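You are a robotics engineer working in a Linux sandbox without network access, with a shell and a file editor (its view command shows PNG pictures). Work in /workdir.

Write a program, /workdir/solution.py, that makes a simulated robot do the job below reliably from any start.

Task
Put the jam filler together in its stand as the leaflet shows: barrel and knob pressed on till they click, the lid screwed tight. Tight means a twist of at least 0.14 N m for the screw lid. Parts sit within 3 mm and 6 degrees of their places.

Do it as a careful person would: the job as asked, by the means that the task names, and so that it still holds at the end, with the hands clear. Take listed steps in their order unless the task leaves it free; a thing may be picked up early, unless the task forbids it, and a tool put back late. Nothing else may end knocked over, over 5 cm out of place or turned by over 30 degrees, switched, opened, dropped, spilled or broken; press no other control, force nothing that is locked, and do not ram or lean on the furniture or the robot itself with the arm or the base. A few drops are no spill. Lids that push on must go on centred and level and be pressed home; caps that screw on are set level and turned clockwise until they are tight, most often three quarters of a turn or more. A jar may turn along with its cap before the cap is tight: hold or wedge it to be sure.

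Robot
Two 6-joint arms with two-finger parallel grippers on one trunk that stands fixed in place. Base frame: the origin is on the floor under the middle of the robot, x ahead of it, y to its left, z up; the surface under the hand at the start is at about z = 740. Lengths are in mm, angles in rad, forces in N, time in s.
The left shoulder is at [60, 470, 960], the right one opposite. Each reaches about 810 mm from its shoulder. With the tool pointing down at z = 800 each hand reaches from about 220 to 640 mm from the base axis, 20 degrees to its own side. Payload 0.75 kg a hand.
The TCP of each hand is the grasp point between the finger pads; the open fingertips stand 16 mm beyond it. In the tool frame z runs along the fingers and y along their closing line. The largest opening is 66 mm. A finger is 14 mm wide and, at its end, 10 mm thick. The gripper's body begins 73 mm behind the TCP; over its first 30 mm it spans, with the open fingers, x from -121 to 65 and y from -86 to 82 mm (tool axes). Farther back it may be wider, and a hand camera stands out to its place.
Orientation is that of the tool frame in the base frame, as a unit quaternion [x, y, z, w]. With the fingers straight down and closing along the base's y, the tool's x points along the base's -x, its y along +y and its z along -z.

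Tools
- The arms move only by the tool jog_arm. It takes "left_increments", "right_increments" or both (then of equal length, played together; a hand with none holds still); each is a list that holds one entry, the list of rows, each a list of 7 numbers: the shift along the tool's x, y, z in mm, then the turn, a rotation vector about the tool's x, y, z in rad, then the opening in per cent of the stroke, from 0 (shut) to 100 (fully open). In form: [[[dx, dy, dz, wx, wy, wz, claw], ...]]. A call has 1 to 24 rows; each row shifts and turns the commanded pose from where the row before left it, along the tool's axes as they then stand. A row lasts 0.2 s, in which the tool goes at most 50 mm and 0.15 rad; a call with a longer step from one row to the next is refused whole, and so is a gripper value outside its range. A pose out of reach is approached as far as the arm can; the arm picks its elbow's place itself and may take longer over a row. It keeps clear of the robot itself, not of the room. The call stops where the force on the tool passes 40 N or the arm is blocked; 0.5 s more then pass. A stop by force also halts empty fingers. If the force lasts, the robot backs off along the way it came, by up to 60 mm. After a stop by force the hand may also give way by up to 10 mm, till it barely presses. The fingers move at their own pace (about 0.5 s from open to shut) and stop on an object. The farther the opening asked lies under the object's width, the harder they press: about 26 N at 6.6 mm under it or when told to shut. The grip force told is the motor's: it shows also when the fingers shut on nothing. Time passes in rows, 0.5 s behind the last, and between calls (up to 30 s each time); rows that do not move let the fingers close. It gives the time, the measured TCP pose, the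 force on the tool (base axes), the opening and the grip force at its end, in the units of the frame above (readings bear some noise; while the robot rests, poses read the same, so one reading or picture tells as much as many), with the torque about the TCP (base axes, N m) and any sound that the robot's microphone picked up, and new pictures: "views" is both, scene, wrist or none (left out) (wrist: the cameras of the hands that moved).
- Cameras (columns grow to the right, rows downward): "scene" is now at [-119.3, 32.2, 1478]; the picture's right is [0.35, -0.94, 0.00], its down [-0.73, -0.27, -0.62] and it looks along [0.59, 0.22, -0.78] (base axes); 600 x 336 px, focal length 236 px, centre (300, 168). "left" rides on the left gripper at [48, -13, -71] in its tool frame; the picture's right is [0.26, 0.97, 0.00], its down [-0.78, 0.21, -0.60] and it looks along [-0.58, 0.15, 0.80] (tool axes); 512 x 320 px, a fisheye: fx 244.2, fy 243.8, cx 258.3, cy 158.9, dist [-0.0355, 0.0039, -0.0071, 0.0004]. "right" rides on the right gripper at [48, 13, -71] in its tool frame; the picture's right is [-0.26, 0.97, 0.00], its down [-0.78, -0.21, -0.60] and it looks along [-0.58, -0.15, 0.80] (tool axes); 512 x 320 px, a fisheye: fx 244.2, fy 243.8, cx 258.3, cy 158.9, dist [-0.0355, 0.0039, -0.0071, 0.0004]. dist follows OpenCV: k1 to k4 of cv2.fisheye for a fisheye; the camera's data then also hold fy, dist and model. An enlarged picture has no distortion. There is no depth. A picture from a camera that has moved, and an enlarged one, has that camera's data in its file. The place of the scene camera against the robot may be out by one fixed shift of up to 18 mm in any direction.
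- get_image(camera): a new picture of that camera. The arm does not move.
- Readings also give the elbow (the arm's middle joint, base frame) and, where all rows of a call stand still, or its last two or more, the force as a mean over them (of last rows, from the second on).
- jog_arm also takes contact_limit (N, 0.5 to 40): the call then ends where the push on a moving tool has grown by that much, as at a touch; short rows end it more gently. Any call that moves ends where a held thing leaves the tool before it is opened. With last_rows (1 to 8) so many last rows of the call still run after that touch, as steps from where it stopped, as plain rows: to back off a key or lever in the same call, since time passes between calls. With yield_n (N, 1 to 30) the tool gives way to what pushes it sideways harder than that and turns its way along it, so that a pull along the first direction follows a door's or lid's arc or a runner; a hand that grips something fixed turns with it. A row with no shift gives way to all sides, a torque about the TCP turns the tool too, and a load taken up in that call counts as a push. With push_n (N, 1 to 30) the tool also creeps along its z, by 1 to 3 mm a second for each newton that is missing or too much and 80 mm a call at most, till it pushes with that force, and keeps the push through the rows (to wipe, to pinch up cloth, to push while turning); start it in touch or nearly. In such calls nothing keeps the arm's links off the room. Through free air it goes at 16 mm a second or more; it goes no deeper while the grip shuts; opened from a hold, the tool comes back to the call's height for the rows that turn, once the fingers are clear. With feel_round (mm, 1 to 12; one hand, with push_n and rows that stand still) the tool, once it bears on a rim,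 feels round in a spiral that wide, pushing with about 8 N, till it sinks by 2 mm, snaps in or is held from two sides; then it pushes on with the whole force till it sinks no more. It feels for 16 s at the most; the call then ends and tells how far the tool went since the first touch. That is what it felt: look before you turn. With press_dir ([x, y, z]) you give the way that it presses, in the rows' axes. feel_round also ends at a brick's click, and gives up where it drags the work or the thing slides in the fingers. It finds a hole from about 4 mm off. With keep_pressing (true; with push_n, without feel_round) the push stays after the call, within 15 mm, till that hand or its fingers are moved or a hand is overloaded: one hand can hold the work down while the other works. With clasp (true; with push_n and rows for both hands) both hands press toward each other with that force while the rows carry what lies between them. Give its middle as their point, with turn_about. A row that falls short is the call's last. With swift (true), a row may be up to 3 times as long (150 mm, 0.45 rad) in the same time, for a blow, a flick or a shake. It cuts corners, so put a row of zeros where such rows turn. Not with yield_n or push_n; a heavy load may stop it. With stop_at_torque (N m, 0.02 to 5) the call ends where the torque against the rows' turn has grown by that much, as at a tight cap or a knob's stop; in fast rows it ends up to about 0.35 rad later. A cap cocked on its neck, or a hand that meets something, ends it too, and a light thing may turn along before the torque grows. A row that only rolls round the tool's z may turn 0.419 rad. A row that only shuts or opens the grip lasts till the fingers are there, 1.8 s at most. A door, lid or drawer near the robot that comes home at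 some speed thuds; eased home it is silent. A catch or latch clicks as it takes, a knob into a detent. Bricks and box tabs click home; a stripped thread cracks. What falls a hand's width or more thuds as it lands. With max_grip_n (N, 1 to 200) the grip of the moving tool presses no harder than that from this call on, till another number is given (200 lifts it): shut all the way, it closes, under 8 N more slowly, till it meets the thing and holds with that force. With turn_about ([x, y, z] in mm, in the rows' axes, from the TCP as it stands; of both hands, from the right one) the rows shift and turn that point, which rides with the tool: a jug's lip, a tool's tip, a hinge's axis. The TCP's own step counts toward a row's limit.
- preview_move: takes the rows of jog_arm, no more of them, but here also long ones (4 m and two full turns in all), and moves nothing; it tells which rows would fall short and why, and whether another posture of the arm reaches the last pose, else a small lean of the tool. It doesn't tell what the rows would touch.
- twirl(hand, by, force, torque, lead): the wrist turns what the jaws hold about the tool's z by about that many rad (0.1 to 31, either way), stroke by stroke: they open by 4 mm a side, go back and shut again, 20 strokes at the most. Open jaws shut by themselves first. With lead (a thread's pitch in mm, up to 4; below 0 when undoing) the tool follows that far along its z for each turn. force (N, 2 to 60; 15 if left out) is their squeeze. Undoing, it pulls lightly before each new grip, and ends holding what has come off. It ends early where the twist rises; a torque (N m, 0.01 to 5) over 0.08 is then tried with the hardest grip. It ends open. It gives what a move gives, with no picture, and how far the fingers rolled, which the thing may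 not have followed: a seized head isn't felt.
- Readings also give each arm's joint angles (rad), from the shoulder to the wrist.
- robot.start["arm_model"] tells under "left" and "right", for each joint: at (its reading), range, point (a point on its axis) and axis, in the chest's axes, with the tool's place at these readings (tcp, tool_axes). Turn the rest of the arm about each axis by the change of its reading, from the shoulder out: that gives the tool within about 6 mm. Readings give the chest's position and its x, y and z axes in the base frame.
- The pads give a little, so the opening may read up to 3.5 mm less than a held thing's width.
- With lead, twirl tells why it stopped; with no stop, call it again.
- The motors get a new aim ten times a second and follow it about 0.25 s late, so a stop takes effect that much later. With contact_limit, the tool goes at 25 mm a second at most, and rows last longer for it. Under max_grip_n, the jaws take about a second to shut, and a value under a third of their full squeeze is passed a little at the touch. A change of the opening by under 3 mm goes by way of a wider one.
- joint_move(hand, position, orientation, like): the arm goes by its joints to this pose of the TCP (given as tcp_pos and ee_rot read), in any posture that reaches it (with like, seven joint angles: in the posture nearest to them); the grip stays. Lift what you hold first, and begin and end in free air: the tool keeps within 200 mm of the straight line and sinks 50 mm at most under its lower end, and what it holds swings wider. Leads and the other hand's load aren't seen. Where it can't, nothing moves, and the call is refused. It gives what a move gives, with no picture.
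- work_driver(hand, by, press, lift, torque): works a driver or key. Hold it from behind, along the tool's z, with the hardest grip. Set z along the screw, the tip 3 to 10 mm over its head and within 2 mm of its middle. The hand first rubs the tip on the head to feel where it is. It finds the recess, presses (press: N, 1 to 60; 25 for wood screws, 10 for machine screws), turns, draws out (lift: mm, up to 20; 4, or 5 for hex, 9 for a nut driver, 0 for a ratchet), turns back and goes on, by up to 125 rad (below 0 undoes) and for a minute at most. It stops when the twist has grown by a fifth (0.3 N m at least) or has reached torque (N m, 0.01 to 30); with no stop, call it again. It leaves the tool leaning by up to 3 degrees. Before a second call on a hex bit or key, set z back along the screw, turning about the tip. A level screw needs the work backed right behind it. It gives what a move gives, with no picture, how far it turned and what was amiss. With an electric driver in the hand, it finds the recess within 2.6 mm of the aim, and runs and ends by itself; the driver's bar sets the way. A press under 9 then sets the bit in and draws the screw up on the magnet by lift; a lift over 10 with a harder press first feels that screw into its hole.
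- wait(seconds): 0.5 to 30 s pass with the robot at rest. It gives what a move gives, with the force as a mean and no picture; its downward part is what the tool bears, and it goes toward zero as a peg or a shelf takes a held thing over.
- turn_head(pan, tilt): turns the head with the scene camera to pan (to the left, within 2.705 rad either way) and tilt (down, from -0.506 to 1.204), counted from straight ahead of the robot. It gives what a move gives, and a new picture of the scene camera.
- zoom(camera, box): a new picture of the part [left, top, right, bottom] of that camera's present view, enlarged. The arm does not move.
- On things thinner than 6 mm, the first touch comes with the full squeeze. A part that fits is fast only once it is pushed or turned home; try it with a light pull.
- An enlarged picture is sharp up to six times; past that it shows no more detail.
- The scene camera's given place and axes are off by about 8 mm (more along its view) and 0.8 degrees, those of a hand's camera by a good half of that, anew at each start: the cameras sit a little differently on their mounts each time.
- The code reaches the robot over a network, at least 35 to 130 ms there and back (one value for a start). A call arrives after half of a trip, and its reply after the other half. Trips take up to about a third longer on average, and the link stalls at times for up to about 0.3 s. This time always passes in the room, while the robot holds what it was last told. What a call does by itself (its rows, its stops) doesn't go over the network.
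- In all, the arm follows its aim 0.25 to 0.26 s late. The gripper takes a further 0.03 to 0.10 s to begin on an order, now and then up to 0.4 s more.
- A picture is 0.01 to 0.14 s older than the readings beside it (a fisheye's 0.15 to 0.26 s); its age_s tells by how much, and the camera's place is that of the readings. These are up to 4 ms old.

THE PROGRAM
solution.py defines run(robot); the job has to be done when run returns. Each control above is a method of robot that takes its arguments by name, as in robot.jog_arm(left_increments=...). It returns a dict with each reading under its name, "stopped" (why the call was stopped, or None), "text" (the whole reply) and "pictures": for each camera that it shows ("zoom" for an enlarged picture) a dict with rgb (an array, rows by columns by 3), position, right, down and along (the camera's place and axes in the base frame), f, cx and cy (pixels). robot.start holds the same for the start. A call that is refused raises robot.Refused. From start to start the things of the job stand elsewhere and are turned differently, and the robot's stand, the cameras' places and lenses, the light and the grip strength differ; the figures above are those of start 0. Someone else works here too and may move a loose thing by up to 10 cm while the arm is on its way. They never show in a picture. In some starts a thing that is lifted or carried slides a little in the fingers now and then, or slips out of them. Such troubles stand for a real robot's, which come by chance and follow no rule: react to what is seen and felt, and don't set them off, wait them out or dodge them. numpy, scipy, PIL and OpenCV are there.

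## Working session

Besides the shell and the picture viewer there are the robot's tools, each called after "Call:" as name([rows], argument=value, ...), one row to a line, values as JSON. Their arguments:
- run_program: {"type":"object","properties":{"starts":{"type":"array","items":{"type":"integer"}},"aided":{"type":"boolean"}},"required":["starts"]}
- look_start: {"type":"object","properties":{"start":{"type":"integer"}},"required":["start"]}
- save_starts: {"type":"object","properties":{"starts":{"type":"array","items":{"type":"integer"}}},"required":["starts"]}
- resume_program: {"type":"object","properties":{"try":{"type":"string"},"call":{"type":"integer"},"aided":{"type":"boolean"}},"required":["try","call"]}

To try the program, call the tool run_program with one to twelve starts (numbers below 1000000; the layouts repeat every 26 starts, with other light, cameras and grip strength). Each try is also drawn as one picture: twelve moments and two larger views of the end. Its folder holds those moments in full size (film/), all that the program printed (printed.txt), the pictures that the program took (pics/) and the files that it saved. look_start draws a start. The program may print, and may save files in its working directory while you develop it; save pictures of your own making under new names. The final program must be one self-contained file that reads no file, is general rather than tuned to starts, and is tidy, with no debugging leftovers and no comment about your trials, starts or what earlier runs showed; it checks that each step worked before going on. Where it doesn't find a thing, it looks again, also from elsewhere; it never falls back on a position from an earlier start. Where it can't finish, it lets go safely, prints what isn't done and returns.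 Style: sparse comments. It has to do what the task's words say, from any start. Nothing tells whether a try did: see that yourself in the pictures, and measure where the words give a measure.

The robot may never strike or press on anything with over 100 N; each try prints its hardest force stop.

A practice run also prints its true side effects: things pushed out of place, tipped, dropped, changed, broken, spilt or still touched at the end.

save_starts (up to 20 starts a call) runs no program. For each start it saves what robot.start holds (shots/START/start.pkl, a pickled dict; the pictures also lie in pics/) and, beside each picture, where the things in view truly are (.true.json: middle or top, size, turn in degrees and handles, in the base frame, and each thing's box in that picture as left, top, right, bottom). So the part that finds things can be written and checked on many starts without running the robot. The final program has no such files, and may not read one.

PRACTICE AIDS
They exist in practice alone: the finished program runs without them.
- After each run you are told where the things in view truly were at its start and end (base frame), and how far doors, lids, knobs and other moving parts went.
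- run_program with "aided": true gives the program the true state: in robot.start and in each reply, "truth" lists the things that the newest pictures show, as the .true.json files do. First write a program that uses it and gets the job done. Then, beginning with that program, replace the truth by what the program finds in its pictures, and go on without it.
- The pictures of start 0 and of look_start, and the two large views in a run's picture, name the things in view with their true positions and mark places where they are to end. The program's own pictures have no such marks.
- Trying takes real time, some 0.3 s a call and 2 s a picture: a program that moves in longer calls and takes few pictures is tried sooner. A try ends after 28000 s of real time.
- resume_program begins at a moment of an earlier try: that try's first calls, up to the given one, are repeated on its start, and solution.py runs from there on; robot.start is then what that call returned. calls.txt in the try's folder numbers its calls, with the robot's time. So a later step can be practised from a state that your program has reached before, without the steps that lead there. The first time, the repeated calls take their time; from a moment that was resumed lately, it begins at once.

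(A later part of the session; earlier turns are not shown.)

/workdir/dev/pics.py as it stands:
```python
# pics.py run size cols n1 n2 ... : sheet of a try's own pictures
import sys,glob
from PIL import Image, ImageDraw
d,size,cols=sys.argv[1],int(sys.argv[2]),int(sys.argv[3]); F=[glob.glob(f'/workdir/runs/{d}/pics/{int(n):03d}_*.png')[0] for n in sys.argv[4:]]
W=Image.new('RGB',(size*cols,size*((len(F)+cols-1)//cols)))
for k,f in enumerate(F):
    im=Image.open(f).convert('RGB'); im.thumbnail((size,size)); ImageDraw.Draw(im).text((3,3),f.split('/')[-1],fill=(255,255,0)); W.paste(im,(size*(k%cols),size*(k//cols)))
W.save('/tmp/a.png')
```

```bash
cd /workdir && ls runs | tail -20 && ls runs/045_start235 && cat runs/045_start235/printed.txt | head -60
```

```text
044_start198
044_start199
044_start200
044_start201
044_start202
044_start203
044_start205
044_start206
045_start207
045_start208
045_start210
045_start211
045_start212
045_start213
045_start214
045_start215
045_start216
045_start217
045_start230
045_start235
calls.txt
film
film.png
pics
printed.txt
solution.py
Looking again for the nozzle, as the nozzle is not where it was.
The barrel clicked home.
The lid is tight at 0.28 N m.
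Looking again for the knob, as the left arm was stopped (stopped in row 1 (left hand): the held thing left the tool; the commanded pose is now the measured one).
Planning anew, as the knob lies otherwise than it seemed.
Looking again for the knob, as the knob is not properly between the fingers.
Planning anew, as the knob lies otherwise than it seemed.
Looking again for the knob, as the knob is not properly between the fingers.
Planning anew, as the knob lies otherwise than it seemed.
Looking again for the knob, as the knob is not properly between the fingers.
Looking again for the knob, as the knob is not properly between the fingers.
Looking again for the knob, as the knob is not properly between the fingers.
Planning anew, as the knob lies otherwise than it seemed.
Looking again for the knob, as the knob is not properly between the fingers.
Planning anew, as the knob lies otherwise than it seemed.
Stopped, as the knob is not properly between the fingers. Not fitted: knob.
```

```bash
cd /workdir && wc -l src/* solution.py && cat src/80_job.py
```

```text
   109 src/10_geometry.py
   176 src/20_shapes.py
    47 src/25_models.py
   193 src/30_view.py
   350 src/35_things.py
    47 src/40_kinematics.py
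   244 src/50_arm.py
   202 src/60_planner.py
   211 src/70_workplace.py
   387 src/80_job.py
  1919 solution.py
  3885 total


# ---------------------------------------------------------------- taking and putting down

class Replan(Trouble):
    """A part was found again, but not as expected."""


class Handler(Workplace):
    def sight(self, arm, part, radius):
        """The part's pose as the hand's camera has it."""
        view = arm.look([cloud(apply(part.pose, part.shape.centre), 0.9 * part.shape.reach + 0.7 * radius)])
        others = arm.screens() + self.counter.bodies([part])
        T, quality = view.find(part.shape, part.pose, radius, others, slack=(radius, 0.15))
        if quality < 0.66 and not self.counter.is_mounted(part):
            log(f"sight first {quality:.2f}")  # DBG
            places = [(apply(part.pose, part.heart), radius + 15)]
            other, match = Overview(view, self.counter, arm.screens()).find_at(part, places, 0.7)
            if match > quality + 0.04:
                T, quality = view.find(part.shape, other, 3, others, slack=(radius, 0.15))
        if abs(angle(T[:3, 2], Z) - part.lying) < deg(14) and np.ptp(self.counter.ground(apply(T, part.rims))) == 0:
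            flat, match = view.find(part.shape, tilted(T, part.lying, part.heart), 8, others, (radius, (0.01, 0.01, 0.15)))
            log(f"  flat {match:.2f} free {quality:.2f} tilt {np.degrees(angle(T[:3, 2], Z)):.1f}")  # DBG
            if match > quality - 0.1:
                T, quality = flat, max(match, quality)
        log(f"sight {part.name} {quality:.2f}", apply(T, part.shape.centre) - apply(part.pose, part.shape.centre), f"tilt {np.degrees(angle(T[:3, 2], Z)):.1f} hover {self.counter.hover(part, T):.1f}")  # DBG
        shot(view, [(part.shape, T)], f"sight {quality:.2f}", others, (part.pose, arm.hand, arm.opening))  # DBG
        if quality < 0.45:
            raise Trouble(f"the {part.name} is not where it was")
        T = part.righted(view, T, others)
        if angle(T[:3, 2], Z) < deg(4):
            T = turned(T, swing(T[:3, 2], Z), apply(T, part.shape.centre))
        return T

    def pick(self, arm, part, grasp, hand):
        within, (height, width) = inv(hand) @ part.pose, part.grips[grasp[0]]
        self.planner.failed.append(hand[:3, :3])
        openings = np.linspace(gape(width), width + 10, 3)
        arm.grip(max(openings, key=lambda opening: min(6, self.planner.room(arm, hand, opening, part))))
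        self.travel(arm, backed(hand, STANDOFF))
        for radius, short in ((25, 8), (8, 0)):
            before, part.pose = part.pose, self.sight(arm, part, radius)
            if angle(before[:3, 2], part.pose[:3, 2]) > deg(12):
                arm.line(backed(arm.hand, STANDOFF * (short == 0)))
                raise Replan(f"the {part.name} lies otherwise than it seemed")
            hand = aimed(hand, within, part.pose)
            sunk = apply(part.pose, part.rims)[:, 2].min() + 1 - apply(hand, ((-2, 0, 16), (8.5, 0, 16)))[:, 2].min()
            log(f"  sunk {sunk:.1f}", level=2)  # DBG
            hand = shifted(hand, Z * max(0, sunk))
            arm.line(backed(hand, short))
            arm.settle(backed(hand, short), PINCH, 1.5 if short else 0.9)
        on_stand = part.pose[2, 3] > TABLE + 15 and norm((part.pose - self.counter.stand.pose)[:2, 3]) < 40
        arm.grip(0)
        arm.part, arm.grasp, arm.mishaps, part.pose = part, grasp, 0, None
        arm.held = inv(pose(Z * height) @ GRASPS[grasp[1], 0])
        log(f"gripped {arm.opening} force {arm.reply[arm.side + '_gripper_force']}")  # DBG
        arm.line(shifted(arm.hand, Z * (self.counter.top - part.seat + 15 if on_stand else 35)))
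        arm.feel_load()
        self.planner.failed.pop()

    def see_load(self, arm, view, radius):
        """Finds how the part sits in the fingers."""
        hand, shape, screens = arm.hand, arm.part.shape, arm.screens(with_part=False)
        T, quality = view.find(shape, hand @ arm.held, radius, screens, slack=(radius / 2, 0.15))
        if quality < 0.6:
            guesses = ([hand @ turned(arm.held, rot(Y * a), PINCH) for a in deg([0, -10, 10, -20, 20, -32, 32])]
                       + [shifted(hand @ arm.held, -Z * slide) for slide in (7, 14, 21)])
            T, quality = better((T, quality), *(view.find(shape, at, 20, screens, slack=(8, 0.15)) for at in guesses))
        log(f"load {quality:.2f}", (inv(hand) @ T - arm.held)[:3, 3], np.degrees(rotvec(inv(hand) @ T @ inv(arm.held))))  # DBG
        shot(view, [(shape, T)], f"load {quality:.2f}", screens, (hand @ arm.held, hand, arm.opening))  # DBG
        if quality < 0.4:
            raise Trouble(f"the {arm.part.name} cannot be made out in the fingers")
        arm.held = inv(hand) @ T
        likeness = np.cos(LEANS - np.arctan2(-arm.held[0, 2], -arm.held[2, 2]))
        if likeness[arm.grasp[1]] < np.cos(deg(16)):
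            arm.grasp = arm.grasp[0], likeness.argmax()
            raise Replan(f"the {arm.part.name} has turned in the fingers")

    def load_points(self, arm, radius):
        rims = apply(arm.hand @ arm.held, arm.part.rims)
        return rims + radius * unit(rims - rims.mean(0))

    def release(self, arm):
        arm.press(arm.hand, 0)
        width, arm.part.pose, arm.part = arm.width, arm.hand @ arm.held, None
        arm.grip(width + 4)
        self.robot.wait(seconds=1)
        arm.grip(gape(width))
        arm.line(backed(arm.hand, STANDOFF))

    def put_down(self, arm, rest, hand):
        """Sets the load on the counter; by touch alone if it cannot be made out in the fingers."""
        part, doubt = arm.part, 8
        self.travel(arm, shifted(hand, Z * 35))
        try:
            self.see_load(arm, arm.look([self.load_points(arm, 8)]), 12)
        except Replan:
            raise
        except Trouble:
            doubt = 30
        hand = aimed(hand, arm.held, rest)
        arm.line(shifted(hand, Z * (doubt + 3)))
        if arm.lower(hand, 10) > doubt:
            self.planner.failed.append(hand[:3, :3])
            raise Trouble(f"the {part.name} does not come down on the counter")
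        self.release(arm)
        part.pose = self.counter.rocked(part, part.pose, part.lying if part.tilt > deg(45) else 0)


# ---------------------------------------------------------------- the job

class Job(Handler):
    def see_assembly(self, arm, view, T, radius, more=()):
        """The pose of the stand's axis, as given by the parts in it if there are enough of them."""
        counter = self.counter
        shape, others = counter.assembly(), arm.screens() + list(more)
        seen, quality = view.find(shape, T, radius, others, slack=(radius, (0.02, 0.02, 0.04)))
        log(f"assembly {quality:.2f}", apply(seen, shape.centre) - apply(T, shape.centre), f"tilt {np.degrees(angle(seen[:3, 2], Z)):.1f}")  # DBG
        if len(counter.built) > 1:
            shape, others, T = counter.assembly(False), others + [(STAND, seen)], seen
            seen, match = view.find(shape, seen, 4, others, slack=(2, 0.02))
            log(f"  parts {match:.2f}", apply(seen, shape.centre) - apply(T, shape.centre), f"tilt {np.degrees(angle(seen[:3, 2], Z)):.1f}")  # DBG
            quality = max(quality, match)
        shot(view, [(shape, seen)], f"assembly {quality:.2f}", others, (T, arm.hand, arm.opening))  # DBG
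        if quality < 0.42:
            raise Trouble("the stand is not where it was")
        return seen

    def outlook(self, arm, over):
        """A hand pose near this one from which the camera sees the assembly well past the load."""
        shape, T = self.counter.assembly(), self.counter.stand.pose
        ahead = unit(over[:3, 2] * (1, 1, 0))
        scores = []
        for back, side, up in itertools.product((0, 35, 70), (0, -40, 40), (0, 30)):
            hand = shifted(over, -back * ahead + side * np.cross(Z, ahead) + up * Z)
            if margin(arm.joints(hand)) > 0.03 and self.planner.gaps(arm, hand[None])[0] > 10:
                eye = apply(hand @ arm.mount, arm.lens[:3, 3])
                points = apply(T, shape.edges(apply(inv(T), eye), 6)[0])
                points = points[(abs(arm.pixels(points, hand) - (256, 160)) < (245, 150)).all(1)]
                for other, at in arm.screens(hand) + [(shape, T)]:
                    points = points[~other.hides(apply(inv(at), points), apply(inv(at), eye))]
                scores.append((len(points) * np.exp(-norm((back, side, up)) / 150), hand))
        return max(scores, key=lambda s: s[0], default=(0, over))[1]

    def line_up(self, arm, hand, T):
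        """Brings the load just over where it goes in. Gives the hand's pose for the seat, and the stand's."""
        part, top = arm.part, self.counter.top
        mouth = Z * (top - part.seat - part.entry)
        for _ in range(4):
            hand = aimed(hand, arm.held, T @ pose(Z * part.seat))
            arm.settle(shifted(hand, T[:3, 2] * (part.entry + 6)), apply(arm.held, mouth))
            view = arm.look([self.load_points(arm, 2), cloud(apply(T, Z * (top - 25)), 45)])
            self.see_load(arm, view, 5)
            T = self.see_assembly(arm, view, T, 5)
            miss = apply(inv(T) @ arm.hand @ arm.held, mouth)
            log("miss", miss - Z * (top + 6))  # DBG
            if norm(miss[:2]) < 1.2:
                break
        return aimed(hand, arm.held, T @ pose(Z * part.seat)), T

    def fit_in(self, arm, hand):
        """Sets the load on the assembly, pressing it home if it clicks."""
        counter, part = self.counter, arm.part
        clear = Z * (counter.top - part.seat + 15)
        self.travel(arm, self.outlook(arm, shifted(hand, clear + 7 * Z)))
        self.see_load(arm, arm.look([self.load_points(arm, 8)]), 12)
        view = arm.look([cloud(apply(counter.stand.pose, Z * (counter.top - 35)), 85)])
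        T = self.see_assembly(arm, view, counter.stand.pose, 25)
        counter.set_stand(T)
        self.planner.failed.append(hand[:3, :3])
        hand = aimed(hand, arm.held, T @ pose(Z * part.seat))
        arm.line(shifted(hand, clear))
        self.planner.failed.pop()
        try:
            for offset in ((0, 0, 0), (0, 0, 0), (1.5, 0, 0), (-1.5, 0, 0), (0, 1.5, 0), (0, -1.5, 0)):
                hand, T = self.line_up(arm, hand, T)
                hand = shifted(hand, offset)
                arm.heard = ""
                if arm.lower(hand, 6, -T[:3, 2]) < part.proud:
                    break
                arm.line(shifted(arm.hand, Z * 6))
            else:
                raise Trouble(f"the {part.name} does not go in")
        except Trouble:
            arm.line(shifted(hand, clear))
            raise
        checkpoint(self, part.name + "_lowered", hand=hand, arm=arm.side)  # DBG
        if part.clicks:
            self.press_home(arm, part, hand)
        self.release(arm)
        counter.set_stand(T)

    def press_home(self, arm, part, hand):
        """Presses harder and harder till the part clicks, or the fingers slide past it."""
        for force in (5, 9, 12, 15, 18, 21, 24):
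            if "snap" in arm.heard or "click" in arm.heard or arm.hand[2, 3] < hand[2, 3] - 4:
                break
            arm.press(hand, force)
        part.clicked = "snap" in arm.heard or "click" in arm.heard
        if part.clicked:
            print(f"The {part.name} clicked home.")

    def inspect(self, arm, part):
        """Looks at the part on the assembly. Gives how high it stands over its seat."""
        counter = self.counter
        view = arm.look([cloud(apply(counter.stand.pose, Z * (counter.top - 20)), 60),
                         cloud(apply(part.pose, part.shape.centre), part.shape.reach + 8)])
        T = self.see_assembly(arm, view, counter.stand.pose, 12, [(part.shape, part.pose)])
        counter.set_stand(T)
        others = arm.screens() + [(counter.assembly(), T)]
        seat = T @ pose(Z * part.seat)
        seen, quality = better(*(view.find(part.shape, shifted(seat, Z * rise), 6, others, slack=(3, 0.08))
                                 for rise in (0, 6)))
        off = apply(inv(seat) @ seen, part.shape.centre) - part.shape.centre
        log(f"inspect {part.name} {quality:.2f}", off, f"tilt {np.degrees(angle(seen[:3, 2], T[:3, 2])):.1f}"); shot(view, [(part.shape, seen)], f"inspect {quality:.2f}", others, (seat, arm.hand, arm.opening))  # DBG
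        part.pose = seen if part.clicked else part.righted(view, seen, others)
        if quality < 0.4 or not counter.is_mounted(part):
            raise Trouble(f"the {part.name} does not sit on the stand")
        return off[2]

    def push(self, arm, part, hand):
        """Presses the part home with the fingertips on its top."""
        hand = shifted(hand, part.pose[:3, 3] + Z * part.shape.height - apply(hand, (3, 0, 16)))
        arm.line(shifted(hand, Z * 12))
        arm.grip(part.pusher)
        arm.settle(shifted(hand, Z * 8), PINCH)
        arm.heard = ""
        arm.lower(hand, 14)
        self.press_home(arm, part, shifted(hand, -Z * 20))
        arm.line(shifted(hand, Z * 12))
        arm.grip(gape(part.grips[0][1]))
        arm.line(backed(arm.hand, 30))

    def screw(self, lid):
        """Turns the lid by its boss, the fingertips bearing on it so that the nozzle holds fast in the ring."""
        arm, point, hands = self.planner.stroke(lid.pose[:3, 3] + Z * 17)
        arm.grip(40)
        at, twists, hard = len(hands) // 2, [], 0
        self.travel(arm, shifted(hands[at], Z * 8))
        for turned_by in range(0, 400, len(hands)):
            for last in (at, 0):
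                arm.follow(arm.joints(moved(hands[last:at + 1][::-1], Z * 8)))
                arm.learn()
                if last == 0 or turned_by == 0:
                    lid.pose = self.sight(arm, lid, 12 if last else 6)
                    hands = moved(hands, lid.pose[:3, 3] + Z * 17 - apply(hands[0], point))
                    arm.settle(shifted(hands[last], Z * 6), point)
            arm.lower(hands[0], 8)
            arm.press(hands[0], 4)
            arm.grip(0)
            if not 16 < arm.opening < 26:
                raise Trouble("the fingers missed the lid's boss")
            at = 0
            arm.press(hands[0], 10)
            loads = [arm.force[2]]
            while at < len(hands) - 1 and not lid.clicked:
                idle = np.median(twists[:12]) if len(twists) > 3 else 0.03
                snug = turned_by + at > 150 or (len(twists) > 0 and twists[-1] > idle + 0.09)
                hard = hard + 1 if snug else 0
                at = min(at + (1 if snug else 6), len(hands) - 1)
                arm.press(hands[at], 10 + snug * np.clip(31 - np.median(loads[-4:]), 4, 10))
                loads += [] if snug else [arm.force[2]]
                twists.append(arm.torque[2])
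                twist = np.mean(twists[-3:]) - idle
                lid.clicked = hard >= 3 and twist > (0.24 if hard < 10 else 0.17)
            arm.press(hands[at], 0)
            arm.grip(40)
            arm.line(shifted(arm.hand, Z * 8))
            if lid.clicked:
                log(f"tight after {turned_by + at} twist {twist:.2f} idle {idle:.2f}")  # DBG
                print(f"The lid is tight at {twist:.2f} N m.")
                arm.follow(arm.joints(moved(hands[np.linspace(at, len(hands) // 2, 12).astype(int)], Z * 8)))
                return
        raise Trouble("the lid does not get tight")

    def finish(self, part):
        """Checks the part on the assembly, and presses or screws it home if need be."""
        counter = self.counter
        for _ in range(3):
            arm, hand = self.planner.approach(part)
            if angle(arm.hand[:3, 2], hand[:3, 2]) > deg(15) or norm((arm.hand - backed(hand, STANDOFF))[:3, 3]) > 25:
                arm.grip(gape(part.grips[0][1]))
                self.travel(arm, backed(hand, STANDOFF))
            rise = self.inspect(arm, part)
            if part is counter.lid and not part.clicked:
                self.screw(part)
            elif rise < (2.8 if part.clicked or not part.clicks else 1.2):
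                counter.built.append(part)
                counter.set_stand(counter.stand.pose)
                return
            else:
                self.push(arm, part, hand)
        raise Trouble(f"the {part.name} does not go home")

    def advance(self, part):
        """One move with the part: onto the assembly, or to a place where it can be grasped otherwise."""
        if part.pose is None and not any(arm.part for arm in self.arms):
            self.seek(part)
        if self.counter.is_mounted(part):
            return self.finish(part)
        arm, grasp, start, end, rest = self.planner.plan(part, any(arm.part and arm.mishaps > 1 for arm in self.arms))
        if not arm.part:
            self.pick(arm, part, grasp, start)
        if rest is None:
            self.fit_in(arm, end)
        else:
            self.put_down(arm, rest, end)
        checkpoint(self, part.name)  # DBG

    def get_clear(self, arm):
        """Backs an empty hand off what it may be touching. A hand with a load keeps it."""
        arm.read(self.robot.wait(seconds=1))
        arm.mishaps += 1
        if arm.has_lost:
            arm.part = None
        if not arm.part and not self.is_parked(arm):
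            arm.grip(max(arm.opening + 16, 30))
            arm.go(np.clip(arm.joints(backed(arm.hand, 45)), LOWEST, HIGHEST))

    def install(self, part):
        self.in_work, self.planner.failed, troubled, setbacks = part, [], False, 0
        for _ in range(30):
            try:
                if troubled:
                    for arm in self.arms:
                        self.get_clear(arm)
                    self.survey()
                troubled = False
                self.advance(part)
            except Replan as reason:
                log("REPLAN", reason)  # DBG
                print(f"Planning anew, as {reason}.")
            except (Trouble, self.robot.Refused) as trouble:
                log("TROUBLE", trouble); checkpoint(self, "trouble")  # DBG
                troubled, setbacks = True, setbacks + 1
                if part.pose is not None:
                    part.doubted.append(apply(part.pose, part.shape.centre))
                if setbacks > 7:
                    raise
                print(f"Looking again for the {part.name}, as {trouble}.")
            if part in self.counter.built:
                return
        raise Trouble(f"the {part.name} takes too many moves")

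    def confirm(self):
        """A last look, with the hands away, at the whole filler in its stand."""
        shape, T = self.counter.assembly(), self.counter.stand.pose
        view = self.head_view(cloud(apply(T, Z * 115), 150))
        seen, quality = view.find(shape, T, 25, slack=(20, 0.02))  # DBG
        log(f"confirm {quality:.2f}", (seen - T)[:3, 3]); shot(view, [(shape, seen)], f"confirm {quality:.2f}")  # DBG
        if view.find(shape, T, 25, slack=(20, 0.02))[1] < 0.35:
            raise Trouble("the finished filler cannot be made out in the stand")

    def work(self):
        self.calibrate()
        checkpoint(self, "calibrated")  # DBG
        for part in self.counter.parts:
            self.install(part)
        for arm in self.arms:
            self.park(arm)
        self.confirm()

    def withdraw(self):
        """Puts down what is held and takes the hands away, as far as that can be done."""
        for arm in sorted(self.arms, key=lambda arm: arm.part is None):
            for _ in range(3):
                with suppress(Trouble, self.robot.Refused):
                    self.get_clear(arm)
                    if arm.part:
                        *_, hand, rest = self.planner.plan(arm.part, aside=True)
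                        self.put_down(arm, rest, hand)
                    self.park(arm)
                    break


def run(robot):
    robot = Counting(robot)  # DBG
    job = Job(robot)
    try:
        job.work()
        print("The jam filler is put together.")
        log("DONE")  # DBG
    except Exception as trouble:
        log(traceback.format_exc())  # DBG
        left = [part.name for part in job.counter.parts if part not in job.counter.built]
        print(f"Stopped, as {trouble}. Not fitted: {', '.join(left) or 'nothing'}.")
        job.withdraw()
```

```bash
cd /workdir && python3 dev/pics.py 045_start235 320 4 690 699 703 726 734 737 758 766 769 790 793 814 817 841 847 850; ls runs/045_start235/pics | tail -60 | tr '\n' ' '
```

```text
793_zoom.json 793_zoom.png 802_scene.json 802_scene.png 803_zoom.json 803_zoom.png 804_zoom.json 804_zoom.png 805_zoom.json 805_zoom.png 806_zoom.json 806_zoom.png 807_zoom.json 807_zoom.png 808_zoom.json 808_zoom.png 814_zoom.json 814_zoom.png 817_zoom.json 817_zoom.png 831_scene.json 831_scene.png 832_zoom.json 832_zoom.png 833_zoom.json 833_zoom.png 834_zoom.json 834_zoom.png 835_zoom.json 835_zoom.png 836_zoom.json 836_zoom.png 837_zoom.json 837_zoom.png 841_zoom.json 841_zoom.png 847_zoom.json 847_zoom.png 850_zoom.json 850_zoom.png 860_scene.json 860_scene.png 861_zoom.json 861_zoom.png 862_zoom.json 862_zoom.png 863_zoom.json 863_zoom.png 864_zoom.json 864_zoom.png 865_zoom.json 865_zoom.png 866_zoom.json 866_zoom.png 871_zoom.json 871_zoom.png 878_zoom.json 878_zoom.png 882_zoom.json 882_zoom.png 
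```

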